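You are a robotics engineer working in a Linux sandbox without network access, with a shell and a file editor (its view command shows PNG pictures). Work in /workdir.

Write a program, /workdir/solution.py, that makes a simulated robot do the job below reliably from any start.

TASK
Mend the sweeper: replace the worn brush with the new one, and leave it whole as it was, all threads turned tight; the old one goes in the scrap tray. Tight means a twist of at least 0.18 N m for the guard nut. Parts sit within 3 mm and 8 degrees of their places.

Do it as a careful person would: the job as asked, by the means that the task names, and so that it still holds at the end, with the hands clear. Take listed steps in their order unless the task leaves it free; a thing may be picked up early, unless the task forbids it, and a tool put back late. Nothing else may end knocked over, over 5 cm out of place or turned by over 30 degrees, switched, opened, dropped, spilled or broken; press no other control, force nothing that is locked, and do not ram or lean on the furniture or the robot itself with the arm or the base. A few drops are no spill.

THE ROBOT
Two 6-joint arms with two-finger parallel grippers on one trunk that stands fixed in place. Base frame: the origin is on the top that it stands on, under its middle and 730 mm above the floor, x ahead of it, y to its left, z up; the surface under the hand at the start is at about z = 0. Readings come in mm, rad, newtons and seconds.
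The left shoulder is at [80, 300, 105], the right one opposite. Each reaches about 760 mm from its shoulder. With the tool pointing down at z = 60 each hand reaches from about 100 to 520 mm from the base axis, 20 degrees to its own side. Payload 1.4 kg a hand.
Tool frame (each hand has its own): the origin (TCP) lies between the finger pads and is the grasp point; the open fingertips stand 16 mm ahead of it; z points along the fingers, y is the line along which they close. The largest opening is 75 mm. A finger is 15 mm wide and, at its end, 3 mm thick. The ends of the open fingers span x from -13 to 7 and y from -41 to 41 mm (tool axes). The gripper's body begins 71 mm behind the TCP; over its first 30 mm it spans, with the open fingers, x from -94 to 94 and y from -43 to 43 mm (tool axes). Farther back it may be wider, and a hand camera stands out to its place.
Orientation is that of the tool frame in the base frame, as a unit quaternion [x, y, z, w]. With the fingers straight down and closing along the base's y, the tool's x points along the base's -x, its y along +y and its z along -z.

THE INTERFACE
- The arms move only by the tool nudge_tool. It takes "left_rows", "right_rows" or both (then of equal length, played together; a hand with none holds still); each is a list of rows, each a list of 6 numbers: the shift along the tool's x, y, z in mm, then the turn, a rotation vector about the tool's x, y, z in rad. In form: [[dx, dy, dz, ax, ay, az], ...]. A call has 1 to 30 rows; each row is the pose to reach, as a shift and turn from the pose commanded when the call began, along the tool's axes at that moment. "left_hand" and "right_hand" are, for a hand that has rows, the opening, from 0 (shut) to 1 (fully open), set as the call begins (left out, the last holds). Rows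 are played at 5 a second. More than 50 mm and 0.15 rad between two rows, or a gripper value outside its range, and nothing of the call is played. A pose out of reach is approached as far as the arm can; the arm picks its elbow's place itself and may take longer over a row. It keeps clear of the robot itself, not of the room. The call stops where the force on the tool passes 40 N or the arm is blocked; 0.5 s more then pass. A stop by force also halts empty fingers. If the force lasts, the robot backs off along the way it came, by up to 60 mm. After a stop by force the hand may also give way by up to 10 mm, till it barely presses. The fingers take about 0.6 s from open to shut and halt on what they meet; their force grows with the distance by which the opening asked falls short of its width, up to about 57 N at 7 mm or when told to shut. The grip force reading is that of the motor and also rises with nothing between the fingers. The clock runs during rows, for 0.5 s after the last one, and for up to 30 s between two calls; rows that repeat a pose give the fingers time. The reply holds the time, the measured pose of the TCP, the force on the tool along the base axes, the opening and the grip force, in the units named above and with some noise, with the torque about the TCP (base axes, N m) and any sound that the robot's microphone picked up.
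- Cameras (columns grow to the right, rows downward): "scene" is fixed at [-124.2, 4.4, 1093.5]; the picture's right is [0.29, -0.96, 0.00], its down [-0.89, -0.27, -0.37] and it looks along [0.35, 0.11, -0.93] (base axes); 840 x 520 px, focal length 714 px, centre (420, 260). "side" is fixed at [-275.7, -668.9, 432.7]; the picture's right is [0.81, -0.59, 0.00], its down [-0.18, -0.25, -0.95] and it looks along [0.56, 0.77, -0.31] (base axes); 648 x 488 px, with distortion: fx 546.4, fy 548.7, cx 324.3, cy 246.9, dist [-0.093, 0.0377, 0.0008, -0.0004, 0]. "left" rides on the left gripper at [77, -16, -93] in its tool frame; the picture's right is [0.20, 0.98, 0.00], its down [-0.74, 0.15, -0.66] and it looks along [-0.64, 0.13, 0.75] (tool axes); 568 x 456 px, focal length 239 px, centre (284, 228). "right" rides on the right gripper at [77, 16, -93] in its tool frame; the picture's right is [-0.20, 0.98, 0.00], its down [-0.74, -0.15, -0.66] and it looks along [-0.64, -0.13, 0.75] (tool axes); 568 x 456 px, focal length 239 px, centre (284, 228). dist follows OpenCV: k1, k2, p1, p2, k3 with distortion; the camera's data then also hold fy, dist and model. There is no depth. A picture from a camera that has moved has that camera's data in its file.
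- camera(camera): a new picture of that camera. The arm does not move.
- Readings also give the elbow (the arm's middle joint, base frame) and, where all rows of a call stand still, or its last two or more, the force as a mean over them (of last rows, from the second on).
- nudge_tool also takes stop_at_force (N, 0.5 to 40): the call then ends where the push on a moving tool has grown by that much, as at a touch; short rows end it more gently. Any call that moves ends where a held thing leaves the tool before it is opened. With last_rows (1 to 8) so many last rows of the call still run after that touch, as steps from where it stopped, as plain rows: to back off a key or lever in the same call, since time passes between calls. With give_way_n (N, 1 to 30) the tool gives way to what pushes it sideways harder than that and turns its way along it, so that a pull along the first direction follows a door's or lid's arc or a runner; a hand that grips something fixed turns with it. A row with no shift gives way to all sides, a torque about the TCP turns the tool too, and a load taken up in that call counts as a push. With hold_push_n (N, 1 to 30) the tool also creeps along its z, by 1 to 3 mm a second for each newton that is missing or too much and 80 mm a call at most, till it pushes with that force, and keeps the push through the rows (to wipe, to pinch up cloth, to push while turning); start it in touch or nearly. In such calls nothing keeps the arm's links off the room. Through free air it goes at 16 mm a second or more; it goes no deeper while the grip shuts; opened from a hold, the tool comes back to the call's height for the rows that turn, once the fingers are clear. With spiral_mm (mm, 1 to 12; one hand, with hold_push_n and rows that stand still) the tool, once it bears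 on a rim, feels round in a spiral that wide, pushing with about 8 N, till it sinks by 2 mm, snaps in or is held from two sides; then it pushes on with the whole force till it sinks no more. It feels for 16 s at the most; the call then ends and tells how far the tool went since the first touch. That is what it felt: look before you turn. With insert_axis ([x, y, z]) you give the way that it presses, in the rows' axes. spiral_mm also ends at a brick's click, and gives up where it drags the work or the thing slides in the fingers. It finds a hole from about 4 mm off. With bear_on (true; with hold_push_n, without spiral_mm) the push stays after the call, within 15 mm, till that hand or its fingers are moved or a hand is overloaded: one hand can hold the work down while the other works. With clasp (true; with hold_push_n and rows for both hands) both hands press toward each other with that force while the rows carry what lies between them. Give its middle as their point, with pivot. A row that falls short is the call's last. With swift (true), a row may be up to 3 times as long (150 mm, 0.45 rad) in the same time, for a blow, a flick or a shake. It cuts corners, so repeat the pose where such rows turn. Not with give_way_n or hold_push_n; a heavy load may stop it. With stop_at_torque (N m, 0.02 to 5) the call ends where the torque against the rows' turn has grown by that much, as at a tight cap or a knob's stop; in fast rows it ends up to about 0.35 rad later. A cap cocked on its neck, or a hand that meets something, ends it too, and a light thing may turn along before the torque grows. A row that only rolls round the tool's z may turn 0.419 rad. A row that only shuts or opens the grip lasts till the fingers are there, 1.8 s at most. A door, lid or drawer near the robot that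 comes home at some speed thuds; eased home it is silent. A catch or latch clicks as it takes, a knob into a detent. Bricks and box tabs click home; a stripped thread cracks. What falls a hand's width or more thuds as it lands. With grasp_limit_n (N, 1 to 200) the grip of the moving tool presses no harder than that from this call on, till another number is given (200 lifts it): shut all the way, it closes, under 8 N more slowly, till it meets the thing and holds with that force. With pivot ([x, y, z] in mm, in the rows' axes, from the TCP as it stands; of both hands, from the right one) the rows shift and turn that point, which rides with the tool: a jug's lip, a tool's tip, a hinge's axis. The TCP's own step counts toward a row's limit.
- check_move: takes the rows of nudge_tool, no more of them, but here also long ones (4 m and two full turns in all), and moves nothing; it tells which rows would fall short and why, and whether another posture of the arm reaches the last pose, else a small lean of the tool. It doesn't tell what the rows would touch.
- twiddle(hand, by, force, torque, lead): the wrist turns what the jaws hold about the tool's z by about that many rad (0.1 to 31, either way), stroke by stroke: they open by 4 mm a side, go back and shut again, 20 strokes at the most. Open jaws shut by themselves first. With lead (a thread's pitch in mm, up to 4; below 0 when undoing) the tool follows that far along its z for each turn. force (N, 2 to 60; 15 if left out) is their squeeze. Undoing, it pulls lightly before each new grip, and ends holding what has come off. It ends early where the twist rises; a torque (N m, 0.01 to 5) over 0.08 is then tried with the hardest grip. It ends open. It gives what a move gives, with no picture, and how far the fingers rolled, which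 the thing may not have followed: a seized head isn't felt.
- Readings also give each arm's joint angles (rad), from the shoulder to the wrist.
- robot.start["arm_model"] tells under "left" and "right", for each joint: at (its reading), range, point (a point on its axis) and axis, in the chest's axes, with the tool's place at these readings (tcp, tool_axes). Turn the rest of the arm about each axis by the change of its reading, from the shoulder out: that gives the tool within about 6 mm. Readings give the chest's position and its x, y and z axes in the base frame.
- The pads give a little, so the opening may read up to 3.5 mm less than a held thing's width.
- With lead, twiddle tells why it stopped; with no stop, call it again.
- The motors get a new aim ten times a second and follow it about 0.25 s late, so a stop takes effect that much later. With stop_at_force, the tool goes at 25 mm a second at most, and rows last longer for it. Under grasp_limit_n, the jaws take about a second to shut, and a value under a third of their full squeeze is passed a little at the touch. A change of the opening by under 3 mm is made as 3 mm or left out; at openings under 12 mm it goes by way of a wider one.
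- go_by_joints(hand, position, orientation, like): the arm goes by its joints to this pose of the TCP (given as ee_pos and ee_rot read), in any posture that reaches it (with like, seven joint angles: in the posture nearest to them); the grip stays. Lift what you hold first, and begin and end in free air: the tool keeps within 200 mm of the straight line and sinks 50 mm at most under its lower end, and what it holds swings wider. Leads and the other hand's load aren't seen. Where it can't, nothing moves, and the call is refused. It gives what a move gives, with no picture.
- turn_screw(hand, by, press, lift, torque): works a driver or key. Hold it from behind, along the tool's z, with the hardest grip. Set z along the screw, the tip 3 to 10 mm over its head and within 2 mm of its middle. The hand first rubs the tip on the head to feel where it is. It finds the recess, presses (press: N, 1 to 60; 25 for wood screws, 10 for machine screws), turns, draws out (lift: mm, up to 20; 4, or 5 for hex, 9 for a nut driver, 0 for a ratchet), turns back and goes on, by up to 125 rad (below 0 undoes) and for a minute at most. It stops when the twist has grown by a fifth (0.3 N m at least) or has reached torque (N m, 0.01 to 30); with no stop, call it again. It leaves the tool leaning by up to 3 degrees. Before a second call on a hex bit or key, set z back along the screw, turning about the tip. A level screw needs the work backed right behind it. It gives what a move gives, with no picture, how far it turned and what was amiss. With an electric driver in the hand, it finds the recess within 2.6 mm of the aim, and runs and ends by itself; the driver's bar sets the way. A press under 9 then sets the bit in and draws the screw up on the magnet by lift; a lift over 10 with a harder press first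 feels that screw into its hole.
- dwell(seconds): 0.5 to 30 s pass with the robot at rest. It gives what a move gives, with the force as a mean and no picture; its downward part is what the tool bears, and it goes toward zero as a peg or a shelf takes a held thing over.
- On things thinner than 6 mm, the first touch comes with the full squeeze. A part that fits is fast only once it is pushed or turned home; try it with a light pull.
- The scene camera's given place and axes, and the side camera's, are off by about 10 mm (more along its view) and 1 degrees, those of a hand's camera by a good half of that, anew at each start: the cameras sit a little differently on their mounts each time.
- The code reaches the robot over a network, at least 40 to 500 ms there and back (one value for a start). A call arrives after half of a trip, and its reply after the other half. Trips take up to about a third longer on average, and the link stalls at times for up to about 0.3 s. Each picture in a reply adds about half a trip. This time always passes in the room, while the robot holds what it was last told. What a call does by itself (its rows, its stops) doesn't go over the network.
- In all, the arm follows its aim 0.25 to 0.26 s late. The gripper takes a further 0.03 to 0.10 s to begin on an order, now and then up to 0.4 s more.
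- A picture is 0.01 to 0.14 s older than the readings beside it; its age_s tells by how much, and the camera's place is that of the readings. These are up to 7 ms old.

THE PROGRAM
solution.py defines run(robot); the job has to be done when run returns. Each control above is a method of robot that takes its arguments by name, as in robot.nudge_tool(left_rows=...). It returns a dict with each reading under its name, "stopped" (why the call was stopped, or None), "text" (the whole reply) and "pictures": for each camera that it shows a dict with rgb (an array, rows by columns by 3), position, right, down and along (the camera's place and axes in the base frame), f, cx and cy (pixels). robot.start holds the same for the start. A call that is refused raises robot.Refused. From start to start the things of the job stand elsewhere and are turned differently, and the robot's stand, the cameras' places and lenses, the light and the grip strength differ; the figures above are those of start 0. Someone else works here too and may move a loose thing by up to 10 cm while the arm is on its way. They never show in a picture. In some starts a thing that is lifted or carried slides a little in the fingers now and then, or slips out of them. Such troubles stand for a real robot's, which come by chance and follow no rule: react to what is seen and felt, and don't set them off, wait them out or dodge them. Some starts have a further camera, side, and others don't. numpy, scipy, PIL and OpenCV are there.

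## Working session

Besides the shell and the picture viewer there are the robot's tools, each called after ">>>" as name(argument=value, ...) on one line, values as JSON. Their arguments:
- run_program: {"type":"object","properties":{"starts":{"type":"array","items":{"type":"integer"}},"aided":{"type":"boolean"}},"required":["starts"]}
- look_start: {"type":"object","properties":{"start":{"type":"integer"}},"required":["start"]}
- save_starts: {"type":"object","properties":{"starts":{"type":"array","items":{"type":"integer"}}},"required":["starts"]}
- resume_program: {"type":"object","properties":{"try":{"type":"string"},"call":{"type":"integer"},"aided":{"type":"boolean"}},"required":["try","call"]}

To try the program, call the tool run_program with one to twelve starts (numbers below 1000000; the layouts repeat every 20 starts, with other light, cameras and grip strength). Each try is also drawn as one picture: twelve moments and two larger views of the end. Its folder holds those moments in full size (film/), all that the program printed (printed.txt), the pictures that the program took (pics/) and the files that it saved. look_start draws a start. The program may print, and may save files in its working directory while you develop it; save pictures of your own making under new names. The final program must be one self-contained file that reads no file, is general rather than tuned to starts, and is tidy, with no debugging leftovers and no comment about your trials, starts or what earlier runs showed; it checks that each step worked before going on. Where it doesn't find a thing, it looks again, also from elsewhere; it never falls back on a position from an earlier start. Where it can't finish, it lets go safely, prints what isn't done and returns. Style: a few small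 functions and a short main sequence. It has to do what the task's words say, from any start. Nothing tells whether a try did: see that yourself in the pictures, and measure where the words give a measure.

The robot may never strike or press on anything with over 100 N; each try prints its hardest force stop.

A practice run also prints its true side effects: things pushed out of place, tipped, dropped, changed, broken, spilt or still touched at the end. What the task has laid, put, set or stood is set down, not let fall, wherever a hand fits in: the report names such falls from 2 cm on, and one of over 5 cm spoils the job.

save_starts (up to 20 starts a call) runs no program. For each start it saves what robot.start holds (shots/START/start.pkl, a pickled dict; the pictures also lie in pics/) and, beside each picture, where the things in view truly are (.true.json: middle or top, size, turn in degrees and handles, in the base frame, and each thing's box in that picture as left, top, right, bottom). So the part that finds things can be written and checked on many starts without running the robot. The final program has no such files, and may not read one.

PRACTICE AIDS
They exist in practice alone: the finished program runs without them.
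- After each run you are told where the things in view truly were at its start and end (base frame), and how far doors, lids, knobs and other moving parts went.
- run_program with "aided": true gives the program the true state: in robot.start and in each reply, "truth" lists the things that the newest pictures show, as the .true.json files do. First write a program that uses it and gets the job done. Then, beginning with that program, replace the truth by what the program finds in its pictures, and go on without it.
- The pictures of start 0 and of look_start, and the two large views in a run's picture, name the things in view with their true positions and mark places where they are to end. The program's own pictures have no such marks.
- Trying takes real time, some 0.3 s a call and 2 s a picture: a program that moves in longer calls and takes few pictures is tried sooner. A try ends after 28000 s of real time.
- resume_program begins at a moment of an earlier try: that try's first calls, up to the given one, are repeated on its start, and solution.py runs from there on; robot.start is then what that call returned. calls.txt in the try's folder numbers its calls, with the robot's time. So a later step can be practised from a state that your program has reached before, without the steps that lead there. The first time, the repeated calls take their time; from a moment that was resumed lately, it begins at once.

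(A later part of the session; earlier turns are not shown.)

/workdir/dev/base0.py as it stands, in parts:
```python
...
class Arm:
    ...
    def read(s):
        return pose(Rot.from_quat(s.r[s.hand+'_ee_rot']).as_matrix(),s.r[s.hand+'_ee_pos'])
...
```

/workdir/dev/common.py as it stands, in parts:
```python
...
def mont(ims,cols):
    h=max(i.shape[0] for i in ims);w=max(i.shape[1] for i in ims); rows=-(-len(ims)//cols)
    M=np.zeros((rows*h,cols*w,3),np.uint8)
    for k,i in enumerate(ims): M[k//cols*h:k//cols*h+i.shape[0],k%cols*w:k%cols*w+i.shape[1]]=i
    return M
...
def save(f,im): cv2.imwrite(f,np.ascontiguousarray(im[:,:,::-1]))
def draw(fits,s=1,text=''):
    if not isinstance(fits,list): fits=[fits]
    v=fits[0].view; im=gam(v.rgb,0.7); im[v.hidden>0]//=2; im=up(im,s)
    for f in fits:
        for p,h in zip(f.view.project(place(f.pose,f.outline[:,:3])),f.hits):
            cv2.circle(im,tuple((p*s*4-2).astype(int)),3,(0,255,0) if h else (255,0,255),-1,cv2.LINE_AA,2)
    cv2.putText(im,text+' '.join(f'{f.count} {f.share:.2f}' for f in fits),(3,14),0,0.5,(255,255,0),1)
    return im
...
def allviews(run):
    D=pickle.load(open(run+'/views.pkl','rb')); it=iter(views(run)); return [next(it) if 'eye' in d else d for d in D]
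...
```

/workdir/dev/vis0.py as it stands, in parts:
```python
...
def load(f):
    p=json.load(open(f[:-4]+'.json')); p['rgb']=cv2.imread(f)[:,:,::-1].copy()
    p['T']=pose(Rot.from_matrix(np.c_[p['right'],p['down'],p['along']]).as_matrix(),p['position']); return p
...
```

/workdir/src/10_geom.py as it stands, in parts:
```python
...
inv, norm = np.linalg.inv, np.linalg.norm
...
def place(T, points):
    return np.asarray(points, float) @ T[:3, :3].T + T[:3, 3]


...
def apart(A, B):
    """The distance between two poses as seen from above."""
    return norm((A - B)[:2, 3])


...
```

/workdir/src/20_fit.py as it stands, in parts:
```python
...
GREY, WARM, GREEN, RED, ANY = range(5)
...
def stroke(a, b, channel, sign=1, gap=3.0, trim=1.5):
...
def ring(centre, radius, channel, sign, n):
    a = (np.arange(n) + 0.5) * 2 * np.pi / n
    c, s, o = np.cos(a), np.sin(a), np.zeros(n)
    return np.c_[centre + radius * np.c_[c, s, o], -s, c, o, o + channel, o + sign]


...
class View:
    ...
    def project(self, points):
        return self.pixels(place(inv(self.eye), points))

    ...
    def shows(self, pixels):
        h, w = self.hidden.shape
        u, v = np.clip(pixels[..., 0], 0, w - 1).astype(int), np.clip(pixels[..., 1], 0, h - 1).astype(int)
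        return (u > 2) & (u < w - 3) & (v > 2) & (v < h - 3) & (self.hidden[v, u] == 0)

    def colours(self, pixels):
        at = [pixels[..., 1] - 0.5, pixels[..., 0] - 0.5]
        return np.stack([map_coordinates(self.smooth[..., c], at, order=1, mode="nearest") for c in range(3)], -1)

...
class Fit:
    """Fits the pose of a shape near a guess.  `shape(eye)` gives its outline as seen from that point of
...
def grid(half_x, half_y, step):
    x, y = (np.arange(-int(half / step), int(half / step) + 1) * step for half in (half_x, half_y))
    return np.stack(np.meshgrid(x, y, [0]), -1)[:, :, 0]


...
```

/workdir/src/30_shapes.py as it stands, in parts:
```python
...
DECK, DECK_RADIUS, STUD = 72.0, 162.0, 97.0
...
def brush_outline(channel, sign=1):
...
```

```bash
cd /workdir && ls runs/010_start7 runs/010_start7/film; for s in 0 1 2 3 4 7 8 9 12 18 19; do echo "== $s"; grep -E "^grip (new|worn)" runs/010_start$s/dbg.txt | cut -c1-120; grep -o "('brush', [^)]*)" runs/010_start$s/dbg.txt | sed -n '1p;2p;3p;$p' | tr '\n' ' '; echo; done; python3 - <<'E'
import json
for t in json.load(open('/workdir/shots/7/pics/000_scene.true.json'))['things']: print(t)
E
```

```text
runs/010_start7:
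calls.txt
dbg.txt
film
film.png
pics
printed.txt
solution.py
views.pkl

runs/010_start7/film:
00_0s.png
01_36s.png
02_66s.png
03_112s.png
04_170s.png
05_245s.png
06_310s.png
07_436s.png
08_605s.png
09_791s.png
10_883s.png
11_984s.png
== 0
grip worn brush [(np.float64(0.07), 'l', '[-0.  -5.5 10.4] [-119.3  119.3   15.7]')]
grip new brush [(np.float64(0.16), 'r', '[-0.  -6.2 10.2] [-116.4  116.4   20.5]')]
('brush', [294.0, -236.0, 25.0], -102.0, 9) ('brush', [290.0, -237.0, 59.0], -102.0, 10) ('brush', [289.0, -237.0, 129.0], -102.0, 11) ('brush', [300.0, 91.0, 67.0], -90.0, 10) 
== 1
grip worn brush [(np.float64(0.12), 'l', '[ 0.   6.2 10.2] [116.4 116.4 -20.5]')]
grip new brush [(np.float64(0.13), 'r', '[-0.  -5.5 10.4] [-119.3  119.3   15.7]')]
('brush', [382.0, -344.0, 25.0], -96.0, 9) ('brush', [377.0, -343.0, 56.0], -95.0, 11) ('brush', [376.0, -343.0, 127.0], -95.0, 12) ('brush', [398.0, -59.0, 66.0], -90.0, 11) 
== 2
grip worn brush [(np.float64(0.07), 'l', '[-0.  -5.5 10.4] [-119.3  119.3   15.7]')]
grip new brush [(np.float64(0.17), 'r', '[-0.  -5.5 10.4] [-119.3  119.3   15.7]')]
('brush', [276.0, -305.0, 25.0], -109.0, 9) ('brush', [276.0, -305.0, 64.0], -109.0, 10) ('brush', [276.0, -304.0, 142.0], -108.0, 10) ('brush', [300.0, 41.0, 66.0], -89.0, 10) 
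== 3
grip worn brush [(np.float64(0.11), 'l', '[ 0.   4.7 10.4] [122.  122.  -10.7]')]
grip new brush [(np.float64(0.11), 'r', '[-0.  -6.2 10.2] [-116.4  116.4   20.5]')]
('brush', [309.0, -282.0, 25.0], -72.0, 9) ('brush', [310.0, -282.0, 60.0], -72.0, 9) ('brush', [310.0, -281.0, 129.0], -72.0, 9) ('brush', [399.0, 40.0, 66.0], -89.0, 8) 
== 4
grip worn brush [(np.float64(0.14), 'l', '[ 0.   5.5 10.4] [119.3 119.3 -15.7]')]
grip worn brush [(np.float64(0.15), 'l', '[-0.  -5.5 10.4] [-119.3  119.3   15.7]')]
grip new brush [(np.float64(0.13), 'r', '[-0.  -5.5 10.4] [-119.3  119.3   15.7]')]
('brush', [257.0, -288.0, 25.0], -80.0, 9) ('brush', [254.0, -289.0, 62.0], -79.0, 10) ('brush', [253.0, -288.0, 137.0], -79.0, 10) ('brush', [399.0, -10.0, 66.0], -90.0, 17) 
== 7
grip worn brush [(np.float64(0.14), 'l', '[ 0.   5.5 10.4] [119.3 119.3 -15.7]')]
grip new brush [(np.float64(0.07), 'r', '[ 0.   5.5 10.4] [119.3 119.3 -15.7]')]
('brush', [196.0, -365.0, 25.0], -98.0, 9) ('brush', [197.0, -365.0, 64.0], -98.0, 9) ('brush', [197.0, -366.0, 131.0], -98.0, 9) ('brush', [400.0, -59.0, 66.0], 90.0, 8) 
== 8
grip worn brush [(np.float64(0.14), 'l', '[ 0.   5.5 10.4] [119.3 119.3 -15.7]')]
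grip new brush [(np.float64(0.1), 'r', '[-0.  -4.7 10.4] [-122.   122.    10.7]')]
('brush', [231.0, -351.0, 25.0], -89.0, 9) ('brush', [229.0, -350.0, 60.0], -89.0, 10) ('brush', [230.0, -349.0, 130.0], -89.0, 10) ('brush', [350.0, -10.0, 66.0], -89.0, 8) 
== 9
grip worn brush [(np.float64(0.14), 'l', '[ 0.   5.5 10.4] [119.3 119.3 -15.7]')]
grip new brush [(np.float64(0.07), 'r', '[-0.  -5.5 10.4] [-119.3  119.3   15.7]')]
('brush', [401.0, -297.0, 25.0], -57.0, 9) ('brush', [400.0, -296.0, 56.0], -57.0, 10) ('brush', [399.0, -296.0, 131.0], -57.0, 10) ('brush', [399.0, 39.0, 67.0], 90.0, 18) 
== 12
grip worn brush [(np.float64(0.14), 'l', '[ 0.   5.5 10.4] [119.3 119.3 -15.7]')]
grip worn brush [(np.float64(0.14), 'l', '[ 0.   5.5 10.4] [119.3 119.3 -15.7]')]
grip new brush [(np.float64(0.07), 'r', '[ 0.   5.5 10.4] [119.3 119.3 -15.7]')]
('brush', [230.0, -356.0, 25.0], -69.0, 9) ('brush', [229.0, -355.0, 59.0], -69.0, 9) ('brush', [228.0, -354.0, 131.0], -69.0, 9) ('brush', [350.0, -10.0, 67.0], 90.0, 9) 
== 18
grip worn brush [(np.float64(0.12), 'l', '[ 0.   5.5 10.4] [119.3 119.3 -15.7]')]
grip new brush [(np.float64(0.16), 'r', '[-0.  -6.2 10.2] [-116.4  116.4   20.5]')]
('brush', [337.0, -315.0, 25.0], -123.0, 9) ('brush', [335.0, -315.0, 60.0], -123.0, 10) ('brush', [334.0, -315.0, 126.0], -123.0, 11) ('brush', [350.0, 41.0, 66.0], -90.0, 9) 
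== 19
grip worn brush [(np.float64(0.13), 'l', '[ 0.   6.2 10.2] [116.4 116.4 -20.5]')]
grip worn brush [(np.float64(0.14), 'l', '[ 0.   5.5 10.4] [119.3 119.3 -15.7]')]
grip worn brush [(np.float64(0.13), 'l', '[ 0.   6.2 10.2] [116.4 116.4 -20.5]')]
grip worn brush [(np.float64(0.13), 'l', '[ 0.   5.5 10.4] [119.3 119.3 -15.7]')]
grip worn brush [(np.float64(0.13), 'l', '[ 0.   6.2 10.2] [116.4 116.4 -20.5]')]
grip new brush [(np.float64(0.08), 'r', '[-0.  -5.5 10.4] [-119.3  119.3   15.7]')]
('brush', [229.0, -389.0, 25.0], -55.0, 9) ('brush', [229.0, -388.0, 59.0], -55.0, 9) ('brush', [228.0, -389.0, 128.0], -55.0, 9) ('brush', [399.0, -59.0, 66.0], 90.0, 9) 
{'name': 'brush', 'centre': [196.0, -365.0, 25.0], 'size': [164.0, 34.0, 34.0], 'yaw': -98.0, 'tilt': 9, 'foot_top_z': [6.0, 44.0], 'box': [570, 294, 650, 319]}
{'name': 'brush guard', 'centre': [400.0, -60.0, 77.0], 'size': [220.0, 58.0, 9.0], 'yaw': -90.0, 'tilt': 0, 'foot_top_z': [72.0, 81.0], 'box': [411, 193, 516, 220]}
{'name': 'guard nut', 'centre': [400.0, 37.0, 87.0], 'size': [26.0, 26.0, 12.0], 'yaw': -90.0, 'tilt': 0, 'foot_top_z': [81.0, 93.0], 'box': [411, 198, 423, 211]}
{'name': 'guard nut', 'centre': [400.0, -157.0, 87.0], 'size': [26.0, 26.0, 12.0], 'yaw': -90.0, 'tilt': 0, 'foot_top_z': [81.0, 93.0], 'box': [503, 198, 516, 211]}
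{'name': 'worn brush', 'centre': [400.0, -60.0, 67.0], 'size': [164.0, 34.0, 34.0], 'yaw': -90.0, 'tilt': 0, 'foot_top_z': [50.0, 84.0], 'box': [430, 200, 497, 214]}
{'name': 'scrap tray', 'top': [310.0, 260.0, 4.0], 'size': [220.0, 100.0], 'yaw': -90.0}
{'name': 'right drive wheel', 'centre': [368.0, -202.0, 67.0], 'moves': 'turns', 'axis': [0.0, -1.0, 0.0], 'pivot': [368.0, -202.0, 67.0], 'now': -0.0, 'shut_open': [0.0, 360.0], 'box': [527, 207, 537, 235]}
{'name': 'scrap tray', 'centre': [310.0, 260.0, 15.0], 'size': [230.0, 110.0, 30.0], 'yaw': -90.0, 'tilt': 0, 'foot_top_z': [0.0, 30.0], 'box': [281, 229, 368, 282]}
{'name': 'left drive wheel', 'centre': [368.0, 82.0, 67.0], 'moves': 'turns', 'axis': [0.0, -1.0, 0.0], 'pivot': [368.0, 82.0, 67.0], 'now': -0.0, 'shut_open': [0.0, 360.0], 'box': [391, 207, 400, 235]}
{'name': 'service leaflet', 'centre': [629.0, 307.0, 133.0], 'size': [420.0, 193.0, 265.0], 'yaw': -90.0, 'tilt': 0, 'foot_top_z': [0.0, 265.0], 'box': [177, 37, 394, 164]}
{'name': 'brush holder', 'centre': [196.0, -365.0, 13.0], 'size': [64.0, 176.0, 26.0], 'yaw': -8.0, 'tilt': 0, 'foot_top_z': [0.0, 26.0], 'box': [564, 287, 650, 330]}
{'name': 'upturned sweeper', 'centre': [400.0, -60.0, 49.0], 'size': [336.0, 336.0, 97.0], 'yaw': -90.0, 'tilt': 0, 'foot_top_z': [0.0, 97.0], 'box': [384, 137, 542, 293]}
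```

View /workdir/start0/pics/000_scene.png

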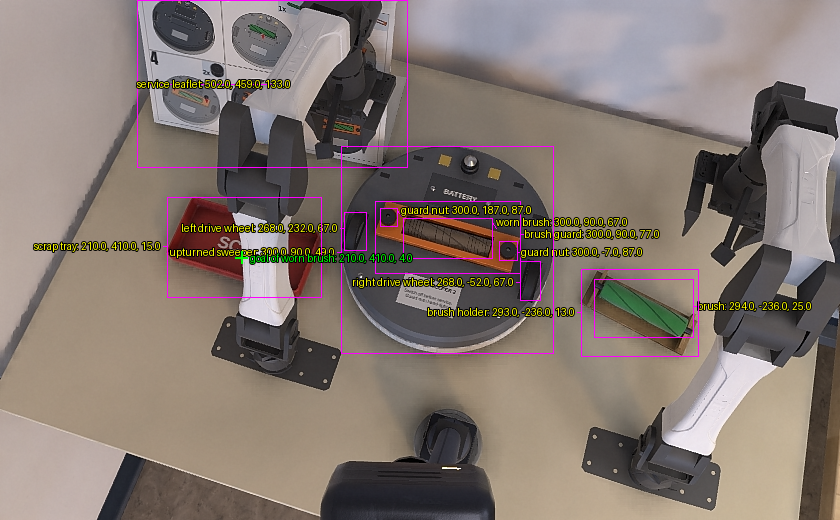

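```bash
cd /workdir && for s in 2 9; do echo "=== $s"; grep -n -B7 -A6 'TROUBLE.*slipped' runs/010_start$s/dbg.txt | cut -c1-330; done
```

```text
=== 2
460-  TRUE [('brush guard', [299.0, 40.0, 103.0], -89.0, 5)]
461-  [232] {'camera': 'right'}
462-  TRUE [('brush guard', [300.0, 40.0, 84.0], -90.0, 10)]
463-look 51 r 225 0.96 surprise [ 0.7 -0.2  0.9] [ 0.1 -0.1 -0.1] at [ -1.6  -4.8 124.4]
464-  load guard 34 0.14 [-0.3 -0.  -0. ] | 125 [ -0.1  -1.4 -17.7] [ 0.5 -0.1 -0.9] at [ -1.    0.1 110.1] [0.  0.  0.5]
465-  [233] {'right_rows': '12x[2.05, 1.04, 8.08, -0.0, 0.0, -0.0]'} t=512.3 p=[297.3, 47.1, 133.9] F=[0.4, -0.6, -0.4] M=[-0.04, 0.0, 0.0] w=49.9 g=0.1 right joints allow a turn about the tool's z of: [2.793, -1.396] stopped in row 1 (right hand): the held thing left the tool; the commanded pose is now the measured one
466-  TRUE [('brush guard', [300.0, 40.0, 77.0], -90.0, 0)]
467:TROUBLE 233 the guard slipped out
468-  [234] {'right_rows': '9x[53.1, 65.21, -65.7, 0.17, 0.01, 0.7]'} t=514.7 p=[233.4, -23.8, 175.7] F=[1.2, 1.4, 0.5] M=[-0.02, 0.0, 0.01] w=49.9 g=0.0 right joints allow a turn about the tool's z of: [1.92, -2.269]
469-  [235] {'camera': 'right'}
470-look 52 r 277 0.84 surprise [-1.6  1.1  0.7] [0.2 0.  0.1] at [-64.6 -75.3 167.4]
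471-  refit guard True 228 1.0 [  1.9   1.3 -35.1] [ 0.4 -0.7 -0. ] at [ 1.4  0.8 75.3] [ 0.4 -0.7  0.3]
472-  refit guard True 228 1.0 [ 0.7  0.5 -0.3] [ 0. -0.  0.] at [ 0.7  0.5 76.2] [ 0. -0.  0.]
473-  refit guard True 228 1.0 [ 0.7  0.5 -0.3] [ 0.  -0.  -0.3] at [ 0.7  0.5 76.2] [ 0. -0.  0.]
--
561-held 46 1.0 [ 0.1  0.4 -0.6] [0.1 0.  0. ]
562-  [274] {'stop_at_force': 14, 'right_rows': '7x[-7.33, -0.7, -24.23, -0.0, -0.0, -0.0]'} t=577.3 p=[172.3, -10.4, 119.7] F=[-0.2, -0.9, 0.0] M=[0.01, 0.03, 0.02] w=24.4 g=59.0 right joints allow a turn about the tool's z of: [2.269, -1.92]
563-  TRUE [('guard nut', [176.0, -19.0, 98.0], -37.0, 1)]
564-  [275] {'right_rows': '1x[-1.22, -0.5, -5.27, -0.0, 0.01, 0.0]'} t=578.0 p=[172.2, -10.7, 128.1] F=[-0.5, -0.2, -0.3] M=[0.0, 0.0, -0.01] w=24.4 g=59.5 right joints allow a turn about the tool's z of: [2.269, -1.92]
565-  TRUE [('guard nut', [176.0, -19.0, 106.0], -37.0, 1)]
566-  [276] {'right_rows': '7x[7.95, -131.4, 1.13, 0.15, 0.0, 0.49]'} t=579.7 p=[279.5, -40.7, 129.8] F=[-1.8, -2.0, -1.4] M=[0.0, -0.01, -0.03] w=17.7 g=0.1 right joints allow a turn about the tool's z of: [2.094, -2.094] stopped in row 7 (right hand): the held thing left the tool; the commanded pose is now the measured one
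567-  TRUE [('guard nut', [245.0, -33.0, 78.0], -49.0, 0)]
568:TROUBLE 276 the right nut slipped out
569-  [277] {'right_rows': '6x[73.74, 13.84, -76.06, 0.03, 0.02, 0.13]'} t=581.5 p=[209.9, -102.7, 178.3] F=[1.0, 0.0, 1.0] M=[0.01, 0.02, 0.05] w=17.7 g=0.0 right joints allow a turn about the tool's z of: [1.92, -2.443]
570-  [278] {'camera': 'right'}
571-look 66 r 224 0.83 surprise [-0.4  1.6  2. ] [ 0.5 -0.1 -0.1] at [ -91.2 -153.3  170. ]
572-  refit right nut False 15 0.35 [6.5 6.6 7.4] [-0.3 -1.1 -0. ] at [ -8.9 -87.1 115.2] [ -0.7  -1.  -40.3]
573-  refit right nut False 32 0.46 [ 3.8 -5.   0.9] [-3.6  1.1 -0. ] at [ -16.6 -263.8    6.9] [-3.5  1.3 -3.7]
574-  refit right nut False 26 0.37 [-2.4 -2.3 -1. ] [ 1.2  0.9 -0. ] at [  17.4 -274.5    5. ] [ 1.2  0.9 -3.7]
=== 9
421-held 203 0.85 [-0.  -1.1  0.5] [ 0.1 -0.  -0.4]
422-  [220] {'stop_at_force': 14, 'right_rows': '6x[-8.74, 0.08, -20.16, -0.0, 0.0, -0.01]'} t=555.0 p=[328.0, 45.6, 116.7] F=[-2.0, -2.0, -1.7] M=[0.0, -0.03, 0.01] w=57.0 g=57.0 right joints allow a turn about the tool's z of: [2.793, -1.396]
423-  TRUE [('brush guard', [332.0, 41.0, 97.0], -90.0, 0)]
424-  [221] {'right_rows': '1x[-2.67, 1.3, -7.41, -0.0, 0.0, -0.0]'} t=556.0 p=[327.8, 44.8, 127.8] F=[-1.3, 0.1, -1.2] M=[0.02, -0.02, -0.03] w=57.0 g=57.2 right joints allow a turn about the tool's z of: [2.793, -1.396]
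425-  TRUE [('brush guard', [331.0, 40.0, 108.0], -90.0, 0)]
426-  [222] {'right_rows': '5x[3.12, -68.71, 0.76, 0.01, 0.0, 0.0]'} t=558.0 p=[394.9, 44.7, 131.4] F=[-2.1, -0.5, -1.4] M=[0.01, -0.02, 0.01] w=47.0 g=0.0 right joints allow a turn about the tool's z of: [2.967, -1.222] stopped in row 5 (right hand): the held thing left the tool; the commanded pose is now the measured one
427-  TRUE [('brush guard', [369.0, 43.0, 85.0], -90.0, 18)]
428:TROUBLE 222 the guard slipped out
429-  [223] {'right_rows': '10x[66.26, 101.41, -80.15, 0.24, 0.1, 0.8]'} t=560.9 p=[292.2, -46.4, 174.7] F=[0.3, 0.3, 0.8] M=[0.02, -0.02, 0.01] w=50.0 g=0.1 right joints allow a turn about the tool's z of: [1.92, -2.269]
430-  [224] {'camera': 'right'}
431-look 47 r 257 0.87 surprise [-1.3  0.2  0.5] [ 0.4  0.  -0.2] at [-104.7  -94.6  168.3]
432-  refit guard False 105 0.54 [ 10.2   1.9 -13.8] [1.7 2.7 1.9] at [ 8.6  4.2 97. ] [1.7 2.7 2.5]
433-  refit guard True 186 0.88 [-28.8   4.6   7.8] [  0.3 -17.8   0.1] at [-28.8   4.6  84.3] [  0.3 -17.8   0.1]
434-  refit guard True 186 0.88 [-33.1  -0.3   7.8] [  0.5 -17.8   1.5] at [-28.8   4.6  84.3] [  0.3 -17.8   0.1]
```

```bash
cd /workdir && grep -H -E '^TIGHT|SLID' runs/010_start*/dbg.txt | cut -c1-200; grep -h TROUBLE runs/010_start*/dbg.txt | sed 's/TROUBLE [0-9]* //; s/\[.*//' | sort | uniq -c
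```

```text
runs/010_start0/dbg.txt:TIGHT 0.21 [0.07 0.05 0.03 0.05 0.03 0.05 0.   0.04 0.05 0.04 0.05 0.11 0.14 0.2  0.23 0.37 0.49]
runs/010_start0/dbg.txt:TIGHT 0.21 [0.1  0.04 0.01 0.05 0.07 0.05 0.01 0.04 0.02 0.06 0.11 0.12 0.26 0.33 0.46]
runs/010_start1/dbg.txt:  SLID
runs/010_start1/dbg.txt:  SLID
runs/010_start1/dbg.txt:  SLID
runs/010_start1/dbg.txt:  SLID
runs/010_start1/dbg.txt:TIGHT 0.21 [ 0.02 -0.01  0.01  0.05  0.    0.    0.03  0.04 -0.02  0.04  0.04  0.12  0.18  0.28  0.4 ]
runs/010_start1/dbg.txt:TIGHT 0.02 [-0.06  0.06  0.11  0.1   0.21  0.26  0.37]
runs/010_start12/dbg.txt:  SLID
runs/010_start12/dbg.txt:  SLID
runs/010_start12/dbg.txt:  SLID
runs/010_start12/dbg.txt:  SLID
runs/010_start12/dbg.txt:TIGHT 0.21 [ 0.06  0.01  0.04 -0.04  0.04 -0.01  0.04  0.01  0.02  0.07  0.07  0.14  0.16  0.25  0.4   0.51]
runs/010_start12/dbg.txt:TIGHT 0.21 [0.02 0.07 0.02 0.04 0.02 0.01 0.06 0.06 0.06 0.09 0.13 0.18 0.16 0.18 0.23 0.31 0.29]
runs/010_start18/dbg.txt:  SLID
runs/010_start18/dbg.txt:  SLID
runs/010_start18/dbg.txt:TIGHT 0.21 [0.02 0.07 0.02 0.06 0.05 0.05 0.02 0.06 0.07 0.09 0.2  0.2  0.25 0.34 0.49]
runs/010_start18/dbg.txt:TIGHT 0.21 [ 0.    0.05  0.03  0.02  0.02 -0.01  0.02  0.    0.    0.09  0.06  0.13  0.26  0.28  0.39]
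runs/010_start19/dbg.txt:  SLID
runs/010_start19/dbg.txt:TIGHT 0.21 [ 0.06  0.02  0.05  0.03 -0.01  0.01  0.05  0.02  0.01  0.06  0.16  0.18  0.23  0.34  0.46]
runs/010_start19/dbg.txt:TIGHT 0.04 [0.03 0.06 0.11 0.15 0.14 0.26 0.31 0.44]
runs/010_start2/dbg.txt:  SLID
runs/010_start2/dbg.txt:TIGHT 0.21 [ 0.06  0.05  0.   -0.02  0.04  0.    0.03  0.02  0.02  0.05 -0.03 -0.01  0.1   0.17  0.24  0.32  0.46]
runs/010_start2/dbg.txt:TIGHT 0.21 [ 0.04  0.03  0.08  0.07  0.05  0.02  0.    0.02  0.01 -0.02  0.07  0.1   0.18  0.25  0.35  0.4 ]
runs/010_start3/dbg.txt:  SLID
runs/010_start3/dbg.txt:  SLID
runs/010_start3/dbg.txt:TIGHT 0.02 [0.06 0.03 0.11 0.16 0.24 0.36 0.5 ]
runs/010_start3/dbg.txt:TIGHT 0.21 [0.06 0.07 0.05 0.04 0.02 0.03 0.05 0.02 0.03 0.01 0.04 0.07 0.11 0.19 0.27 0.36]
runs/010_start4/dbg.txt:  SLID
runs/010_start4/dbg.txt:  SLID
runs/010_start4/dbg.txt:  SLID
runs/010_start4/dbg.txt:  SLID
runs/010_start4/dbg.txt:  SLID
runs/010_start4/dbg.txt:  SLID
runs/010_start4/dbg.txt:TIGHT 0.21 [0.   0.   0.05 0.03 0.01 0.06 0.03 0.03 0.03 0.01 0.03 0.15 0.18 0.29 0.37]
runs/010_start4/dbg.txt:TIGHT 0.21 [ 0.07  0.04  0.05 -0.03  0.03  0.01  0.01  0.02  0.03  0.04  0.03  0.04  0.16  0.17  0.28  0.38]
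runs/010_start6/dbg.txt:  SLID
runs/010_start7/dbg.txt:  SLID
runs/010_start7/dbg.txt:TIGHT 0.21 [ 0.02  0.05  0.02  0.02  0.07  0.02  0.03  0.01 -0.01  0.06  0.09  0.12  0.18  0.31  0.39]
runs/010_start7/dbg.txt:TIGHT 0.21 [-0.03  0.03  0.03  0.04  0.05  0.05  0.04  0.06  0.04  0.03 -0.01  0.04  0.13  0.16  0.22  0.32  0.45]
runs/010_start8/dbg.txt:  SLID
runs/010_start8/dbg.txt:  SLID
runs/010_start8/dbg.txt:  SLID
runs/010_start8/dbg.txt:  SLID
runs/010_start8/dbg.txt:TIGHT 0.21 [0.04 0.05 0.07 0.05 0.04 0.02 0.07 0.   0.   0.03 0.07 0.1  0.14 0.24 0.35 0.46]
runs/010_start8/dbg.txt:TIGHT 0.21 [ 0.04  0.01  0.03  0.01  0.03  0.02  0.01 -0.01  0.02  0.02  0.06  0.09  0.14  0.19  0.27  0.36]
runs/010_start9/dbg.txt:TIGHT 0.21 [ 0.01  0.04  0.02  0.04  0.04  0.03  0.04 -0.02  0.05  0.11  0.18  0.23  0.33  0.49]
runs/010_start9/dbg.txt:TIGHT 0.21 [ 0.02  0.02  0.04  0.03  0.06 -0.02  0.    0.    0.05  0.13  0.16  0.25  0.35  0.43]
      2 the guard slipped out
     18 the left arm can't reach 
      1 the right nut slipped out
      9 the scrap tray wasn't where it had been
      3 the worn brush wasn't where it had been
```

```bash
cd /workdir && grep -v '^  \[' runs/010_start19/dbg.txt | grep -n -B8 "TROUBLE 214" | cut -c1-200; grep -v '^  \[' runs/010_start19/dbg.txt | grep -n -B8 "TROUBLE 154" | cut -c1-200; for s in 0 1 2 3 4 7 8 9 12 18; do echo == $s;  grep -v '^  \[' runs/010_start$s/dbg.txt | grep -A2 -B2 "load worn" | grep -E "refit scrap" | cut -c1-150; done
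```

```text
232-  TRUE [('worn brush', [399.0, -60.0, 135.0], -90.0, 12)]
233-  TRUE [('worn brush', [321.0, 259.0, 133.0], -91.0, 2)]
234-  TRUE [('worn brush', [319.0, 259.0, 101.0], -91.0, 2)]
235-look 42 l 14 0.61 surprise [-0.3  0.8 -2.2] [-0.5 -0.4 -0.1] at [-83.2 326.8 105.9]
236-  load worn brush 73 0.63 [ 0.3 -0.  -0. ] | 72 [ 0.5 -0.2 -0.1] [-0.3  0.   0. ] at [-84.  321.3  99.8] [ 0.   0.  -0.7]
237-  refit scrap tray False 74 0.58 [-9.1 -0.4 -1.2] [ 0.4 -1.4  0.9] at [-92.9 320.6  12.3] [-0.3  0.5 -0.1]
238-  refit scrap tray False 7 0.05 [-2.2  2.5 -2.8] [2.  2.9 2.4] at [-120.6  313.2   12.2] [  2.6   2.4 -23.4]
239-  locate scrap tray False
240:TROUBLE 214 the scrap tray wasn't where it had been
100-  locate worn brush [-0.3  0.7 66.7] [0.1 0.  0.2]
101-  settle [-1.9 -0.9  4. ] [0. 0. 0.]
102-look 24 l 243 0.92 surprise [ 0.1 -0.3 -1. ] [ 0.1  0.2 -0.1] at [  0.1   7.8 102.9]
103-    tint 27 63
104-  refit worn brush False 105 0.73 [-0.   0.1  0. ] [0. 0. 0.] at [-0.3  0.8 66.8] [0.2 0.  0.3]
105-    tint 27 63
106-  refit worn brush False 106 0.74 [-0.3  0.6 -0.1] [0.1 0.  0.3] at [-0.3  0.6 66.6] [0.1 0.  0.3]
107-  locate worn brush False
108:TROUBLE 154 the worn brush wasn't where it had been
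== 0
  refit scrap tray True 112 0.85 [-8.   0.1 -0.4] [ 0.6 -0.1  0. ] at [-95.3 320.9  13.6] [ 1.1  1.4 -0. ]
== 1
  refit scrap tray True 89 0.64 [-4.1 -2.2  2.3] [-0.1 -0.3  0.2] at [-92.6 323.4  10.5] [ 0.1  2.8 -0.1]
== 2
  refit scrap tray True 129 0.88 [-8.   4.  -0.6] [ 0.4 -1.5  0.2] at [-95.2 325.   13.5] [0.7 0.5 0. ]
== 3
  refit scrap tray False 82 0.6 [-7.2  2.3 -1.3] [ 0.1 -1.1  0. ] at [-92.1 323.2  13.6] [ 0.5  0.8 -0.1]
  refit scrap tray False 10 0.06 [ 1.3  4.6 -5.2] [0.7 1.2 2.1] at [-110.3  313.8    9.8] [  0.9   1.1 -16. ]
  refit scrap tray True 141 0.69 [0.2 0.9 1.4] [ 1.1 -0.7  0.1] at [-84.6 321.7  16. ] [1.5 1.2 0. ]
  refit scrap tray True 141 0.69 [-2.8 -9.2  1. ] [1.5 1.2 2.1] at [-84.6 321.7  16. ] [1.5 1.2 0. ]
  refit scrap tray True 82 0.6 [-3.2 -1.   0.5] [-1.3 -0.1 -0.5] at [-87.9 320.7  16.5] [ 0.2  1.  -0.5]
== 4
  refit scrap tray False 77 0.53 [-7.7  2.5 -1.6] [ 0.1 -0.5  0.3] at [-92.5 323.4  13. ] [0.2 1.4 0. ]
  refit scrap tray False 13 0.08 [ 2.8  5.2 -5.9] [1.8 5.3 4.3] at [-107.2  308.8    9.1] [  2.6   4.9 -13.5]
  refit scrap tray True 141 0.67 [-1.5  0.4  0.8] [ 0.3 -0.2  0.3] at [-86.3 321.3  15.2] [0.4 1.7 0.1]
  refit scrap tray False 66 0.41 [-1.6 -5.5 -3.3] [-3.9 -1.1 -1.8] at [-136.   247.1   11.7] [ -3.9   2.2 -91.6]
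  refit scrap tray False 80 0.55 [-3.6  0.7  0.3] [-0.5  0.3 -0.5] at [-89.9 322.   15.6] [-0.1  2.  -0.3]
  refit scrap tray False 12 0.07 [ 2.7  4.1 -5.8] [1.8 5.6 1.9] at [-108.8  302.     9.2] [  2.6   5.3 -15.9]
  refit scrap tray True 114 0.86 [-6.3  2.5 -1.2] [ 0.5 -0.1  0.1] at [-92.8 323.6  13.6] [ 0.3  1.8 -0.1]
== 7
  refit scrap tray True 108 0.84 [-7.6  2.6 -1.3] [ 0.5 -0.9  0.4] at [-92.3 322.7  12.8] [ 0.5  1.  -0.2]
== 8
  refit scrap tray False 79 0.58 [-8.2  1.7 -1.9] [ 0.5 -1.6  0.2] at [-93.  321.8  12.5] [ 0.7  0.4 -0.2]
  refit scrap tray False 61 0.39 [12.4 13.5 -3.6] [ 1.5 -1.  15.3] at [-93.8 316.6  11.4] [ 1.3 -1.2 -1. ]
  refit scrap tray True 159 0.71 [-1.1  1.5  1.7] [ 0.   0.  -0.1] at [-85.8 321.5  15.8] [ 0.2  2.1 -0.5]
  refit scrap tray True 159 0.71 [-4.2  0.9  0.8] [ 0.2  2.1 -0.1] at [-85.8 321.6  15.8] [ 0.3  2.1 -0.5]
  refit scrap tray True 80 0.61 [-3.7  0.4  0.1] [-0.1 -0.1  0.2] at [-89.5 321.9  16.1] [ 0.2  2.  -0.3]
== 9
  refit scrap tray True 82 0.63 [-7.   1.7 -0.3] [ 0.2 -1.8 -0. ] at [-91.2 321.8  13.1] [0.6 0.3 0.1]
== 12
  refit scrap tray False 81 0.6 [-5.3  2.   0.2] [ 0.1 -0.   0.1] at [-91.3 322.   13.2] [-0.1  2.3 -0.1]
  refit scrap tray False 13 0.08 [ 2.2  4.9 -5.7] [1.6 2.9 3.1] at [-106.4  306.7    9.3] [  2.    2.6 -13.3]
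  refit scrap tray True 159 0.71 [-0.8  0.6  0.9] [ 0.2 -0.1  0.1] at [-86.9 320.6  13.8] [ 0.1  2.2 -0.1]
  refit scrap tray True 104 0.72 [ -0.2   0.9 -23.9] [4.3 1.9 0.2] at [-133.1  250.7   -8.9] [  4.9  -1.7 -88.1]
  refit scrap tray False 47 0.36 [-5.1  4.3 -1.7] [ 0.9 -5.2 -1.4] at [-128.9  256.   -10.1] [  1.6  -6.6 -89.7]
  refit scrap tray True 89 0.66 [-3.2  0.6  0.7] [-0.2 -1.1  0.1] at [-91.3 321.2  15.2] [-0.4  1.   0.2]
== 18
  refit scrap tray False 92 0.57 [-8.6  0.  -2.6] [ 0.4 -2.2 -0.3] at [-94.2 320.2  11.7] [ 0.7 -0.2 -0.4]
  refit scrap tray False 91 0.58 [14.  15.7 -3.5] [ 0.7  0.  15.6] at [-94.3 320.   11.5] [ 0.7 -0.1 -0.3]
  refit scrap tray True 173 0.77 [-0.6  1.1  1.1] [ 0.1  0.2 -0.2] at [-86.1 321.2  15. ] [ 0.5  2.2 -0.2]
  refit scrap tray False 80 0.53 [-2.   4.7 -6.4] [-6.  -1.7 -0.3] at [-131.3  259.8    8.6] [ -6.    3.5 -92.1]
  refit scrap tray True 91 0.63 [-3.8 -0.2  0.6] [-0.3 -1.1  0. ] at [-89.9 321.   15.8] [ 0.1  1.1 -0.2]
```

```bash
cd /workdir && cat > dev/t10.py <<'E'
exec(open('/workdir/dev/common.py').read())
V=allviews('runs/010_start19')
v=V[42]; T=v.d['parts']['scrap tray']
f=Fit(v,tray_outline,T,[8,8,6,.08,.08,.08],(9,6,4,2.5,2))
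v2=V[24]; T=v2.d['parts']['worn brush']
f2=Fit(v2,brush_outline(ANY),T,[8,8,.5,.003,1e-4,.08],(9,6,4,2.5,2))
pts=place(f2.pose,grid(6,60,6)); px=v2.project(pts); lv=(v2.colours(px)+4)/np.percentile(v2.smooth[...,1],85)
print(lv.reshape(-1,3)[::3].round(2))
save('pics/a.png',mont([draw(f,1.3),draw(f2,1.3)],2))
E
python3 dev/t10.py
```

```text
[[0.5  0.5  0.51]
 [0.68 0.66 0.67]
 [0.66 0.65 0.64]
 [0.64 0.62 0.62]
 [0.45 0.43 0.41]
 [0.57 0.54 0.52]
 [0.43 0.41 0.4 ]
 [0.5  0.48 0.47]
 [0.35 0.34 0.32]
 [0.43 0.42 0.42]
 [0.41 0.41 0.42]
 [0.47 0.45 0.44]
 [0.49 0.47 0.45]
 [0.52 0.49 0.46]
 [0.51 0.48 0.44]
 [0.46 0.43 0.4 ]
 [0.44 0.41 0.4 ]
 [0.44 0.43 0.41]
 [0.48 0.43 0.4 ]
 [0.5  0.47 0.45]
 [0.52 0.47 0.43]]
```

View /workdir/pics/a.png

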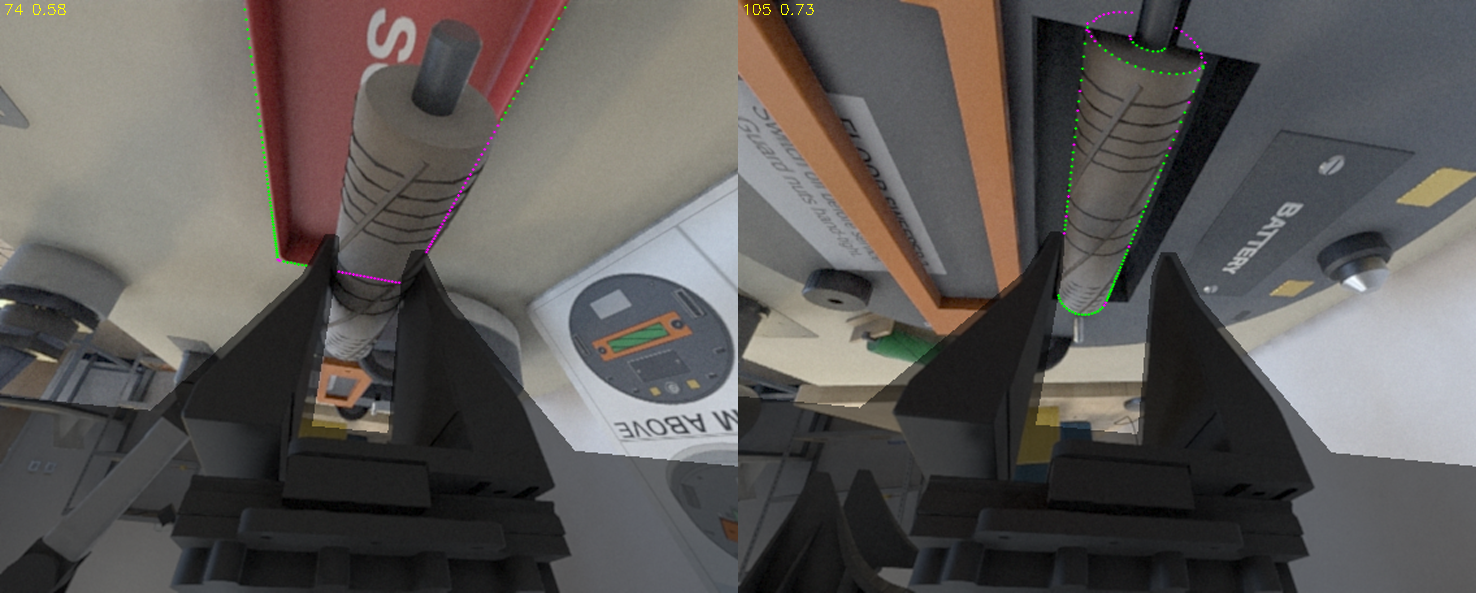

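```bash
cd /workdir && cat > dev/t11.py <<'E'
exec(open('/workdir/dev/common.py').read())
def med(v,pts,n=8):
    px=v.project(pts); ok=v.shows(px)&(place(inv(v.eye),pts)[...,2]>20)
    if ok.sum()<n: return None
    return np.median((v.colours(px[ok])+4)/np.percentile(v.smooth[...,1],85),0)
ring_=ring([0,0,DECK],150,0,0,60)[:,:3]; table=ring([0,0,0],260,0,0,60)[:,:3]
f=lambda c:'   -          ' if c is None else f'{c[0]/c[2]:.2f} {c[0]/c[1]:.2f} {c[1]:.2f}'
for s in (0,1,2,3,4,6,7,8,9,12,18,19):
    V=[v for v in allviews(f'runs/010_start{s}') if not isinstance(v,dict) and v.name=='left']
    D=np.array([c for v in V for c in [med(v,place(v.d['S'],ring_),15)] if c is not None])
    L=np.array([c for v in V if v.d['closed'] for c in [med(v,place(v.d['S'],grid(20,40,5)+[-100,0,72]),15)] if c is not None])
    B=np.array([c for v in V if not v.d['closed'] and v.d['parts']['worn brush'] is not None for c in [med(v,place(v.d['parts']['worn brush'],grid(6,60,6)),30)] if c is not None])
    Tb=np.array([c for v in V for c in [med(v,place(v.d['S'],table),15)] if c is not None])
    q=lambda A,i,j:np.percentile(A[:,i]/A[:,j],[5,50,95]).round(2)
    print(s,'deck',q(D,0,2),'label',q(L,0,2),'table',q(Tb,0,2),np.percentile(Tb[:,1],[5,50,95]).round(2),'brush',(B[:,0]/B[:,2]).round(2),B[:,1].round(2))
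E
python3 dev/t11.py
```

```text
0 deck [0.92 0.96 0.98] label [1.03 1.03 1.05] table [0.96 1.2  1.4 ] [0.44 0.55 0.77] brush [1.35 1.34 1.25 1.25 1.24 1.27 1.35] [0.45 0.5  0.48 0.43 0.35 0.38 0.41]
1 deck [1.01 1.05 1.23] label [1.07 1.08 1.09] table [1.09 1.27 1.56] [0.43 0.52 0.81] brush [1.42 1.41 1.39 1.37 1.36 1.33 1.46] [0.5  0.5  0.46 0.35 0.38 0.37 0.52]
2 deck [1.   1.05 1.1 ] label [1.13 1.15 1.16] table [1.13 1.32 1.54] [0.36 0.57 0.84] brush [1.56 1.41 1.37 1.39 1.35 1.45 1.47] [0.37 0.45 0.42 0.33 0.31 0.34 0.45]
3 deck [0.88 0.92 1.02] label [1.01 1.02 1.04] table [1.   1.22 1.35] [0.43 0.57 0.88] brush [1.31 1.25 1.17 1.19 1.28 1.31 1.24 1.27 1.27] [0.3  0.46 0.4  0.38 0.43 0.34 0.45 0.43 0.51]
4 deck [0.95 1.   1.07] label [1.03 1.04 1.07] table [1.05 1.35 1.46] [0.42 0.6  0.82] brush [1.47 1.32 1.31 1.24 1.35 1.35 1.39 1.44 1.41 1.39 1.39 1.37 1.35 1.38 1.4 ] [0.26 0.47 0.42 0.44 0.37 0.4  0.36 0.5  0.48 0.39 0.4  0.36 0.35 0.35 0.4 ]
6 deck [0.9  0.94 1.02] label [0.97 0.99 0.99] table [0.98 1.03 1.53] [0.43 0.5  0.68] brush [1.16 1.13 1.14] [0.45 0.41 0.34]
7 deck [0.93 0.96 1.07] label [0.97 0.98 1.01] table [0.94 1.27 1.46] [0.38 0.64 0.9 ] brush [1.28 1.18 1.16 1.33 1.28 1.29] [0.46 0.42 0.41 0.41 0.41 0.56]
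8 deck [0.9  0.96 1.23] label [1.03 1.04 1.09] table [1.02 1.21 1.45] [0.37 0.55 0.9 ] brush [1.22 1.23 1.18 1.36 1.34 1.38 1.36 1.35] [0.44 0.38 0.39 0.35 0.39 0.36 0.38 0.51]
9 deck [0.95 1.   1.12] label [1.08 1.11 1.13] table [1.07 1.31 1.51] [0.46 0.63 0.88] brush [1.52 1.35 1.34 1.32 1.41 1.42 1.44] [0.3  0.47 0.4  0.38 0.39 0.41 0.45]
12 deck [0.96 1.01 1.08] label [1.08 1.09 1.13] table [1.02 1.34 1.54] [0.35 0.61 0.9 ] brush [1.33 1.3  1.27 1.39 1.35 1.18 1.31 1.32 1.36 1.39 1.41 1.29 1.39 1.38 1.38] [0.47 0.39 0.38 0.38 0.41 0.42 0.46 0.47 0.45 0.5  0.46 0.36 0.35 0.38 0.49]
18 deck [0.91 0.97 1.09] label [1.05 1.05 1.08] table [1.04 1.27 1.56] [0.44 0.57 0.86] brush [1.31 1.25 1.24 1.26 1.24 1.41 1.24 1.26 1.34] [0.34 0.44 0.41 0.35 0.4  0.38 0.4  0.43 0.49]
19 deck [0.83 0.9  0.95] label [0.89 0.9  0.92] table [0.89 1.06 1.41] [0.45 0.55 0.85] brush [1.18 1.12 1.23 1.15 1.15 1.19 1.15 1.17 1.14 1.22 1.16 1.16 1.14 1.08 1.2  1.14 1.16 1.15 1.05 1.18 1.19 1.17 1.16 1.16 1.18 1.14] [0.47 0.42 0.45 0.43 0.43 0.46 0.45 0.48 0.43 0.46 0.43 0.47 0.45 0.42 0.47 0.45 0.47 0.43 0.41 0.38 0.39 0.38 0.35 0.39 0.39 0.57]
```

```bash
cd /workdir && cat > dev/t11.py <<'E'
exec(open('/workdir/dev/common.py').read())
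def px_(v,pts):
    px=v.project(pts); ok=v.shows(px)&(place(inv(v.eye),pts)[...,2]>20)
    return (v.colours(px[ok])+4)/np.percentile(v.smooth[...,1],85)
ring_=ring([0,0,DECK],150,0,0,60)[:,:3]
for s in (0,1,2,3,4,6,7,8,9,12,18,19):
    V=[v for v in allviews(f'runs/010_start{s}') if not isinstance(v,dict) and v.name=='left']
    L=np.median(np.vstack([px_(v,place(v.d['S'],grid(20,40,5)+[-100,0,72])) for v in V if v.d['closed']]),0); L/=L[1]
    D=np.vstack([px_(v,place(v.d['S'],ring_)) for v in V])/L
    B=np.vstack([px_(v,place(v.d['parts']['worn brush'],grid(6,60,6))) for v in V if not v.d['closed'] and v.d['parts']['worn brush'] is not None])/L
    Tb=np.vstack([px_(v,place(v.d['parts']['scrap tray'],np.vstack([stroke([x,-100,-15],[x,100,-15],0)[:,:3] for x in (-90,90)]))) for v in V if v.d['parts']['scrap tray'] is not None and apart(v.tool,v.d['parts']['scrap tray'])<150])/L
    q=lambda A:f"rg{np.percentile(A[:,0]/A[:,1],[15,50,85]).round(2)} gb{np.percentile(A[:,1]/A[:,2],[15,50,85]).round(2)}"
    print(s,L.round(2),'deck',q(D),'table',q(Tb),'brush',q(B))
E
python3 dev/t11.py
```

```text
0 [1.05 1.   1.01] deck rg[0.96 0.98 1.03] gb[0.92 0.95 0.99] table rg[1.05 1.07 1.1 ] gb[1.1  1.14 1.16] brush rg[1.09 1.13 1.16] gb[1.09 1.14 1.19]
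1 [1.07 1.   0.99] deck rg[0.98 1.01 1.07] gb[0.95 0.99 1.06] table rg[1.07 1.08 1.11] gb[1.16 1.17 1.19] brush rg[1.09 1.13 1.18] gb[1.09 1.14 1.21]
2 [1.1  1.   0.96] deck rg[0.96 0.98 1.03] gb[0.92 0.95 1.02] table rg[1.04 1.06 1.08] gb[1.1  1.12 1.15] brush rg[1.06 1.11 1.15] gb[1.06 1.12 1.18]
3 [1.04 1.   1.01] deck rg[0.95 0.97 1.01] gb[0.92 0.94 0.98] table rg[1.05 1.07 1.12] gb[1.12 1.14 1.16] brush rg[1.06 1.1  1.14] gb[1.06 1.11 1.15]
4 [1.03 1.   0.99] deck rg[0.96 0.99 1.04] gb[0.94 0.97 1.02] table rg[1.06 1.09 1.46] gb[1.12 1.16 1.19] brush rg[1.09 1.14 1.18] gb[1.1  1.16 1.22]Traceback (most recent call last):
  File "/workdir/dev/t11.py", line 11, in <module>
    Tb=np.vstack([px_(v,place(v.d['parts']['scrap tray'],np.vstack([stroke([x,-100,-15],[x,100,-15],0)[:,:3] for x in (-90,90)]))) for v in V if v.d['parts']['scrap tray'] is not None and apart(v.tool,v.d['parts']['scrap tray'])<150])/L
       ~~~~~~~~~^^^^^^^^^^^^^^^^^^^^^^^^^^^^^^^^^^^^^^^^^^^^^^^^^^^^^^^^^^^^^^^^^^^^^^^^^^^^^^^^^^^^^^^^^^^^^^^^^^^^^^^^^^^^^^^^^^^^^^^^^^^^^^^^^^^^^^^^^^^^^^^^^^^^^^^^^^^^^^^^^^^^^^^^^^^^^^^^^^^^^^^^^^^^^^^^^^^^^^^^^^^^^^^^^^^^^^^^^^
    return _nx.concatenate(arrs, 0, dtype=dtype, casting=casting)
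           ~~~~~~~~~~~~~~~^^^^^^^^^^^^^^^^^^^^^^^^^^^^^^^^^^^^^^^
ValueError: need at least one array to concatenate
```

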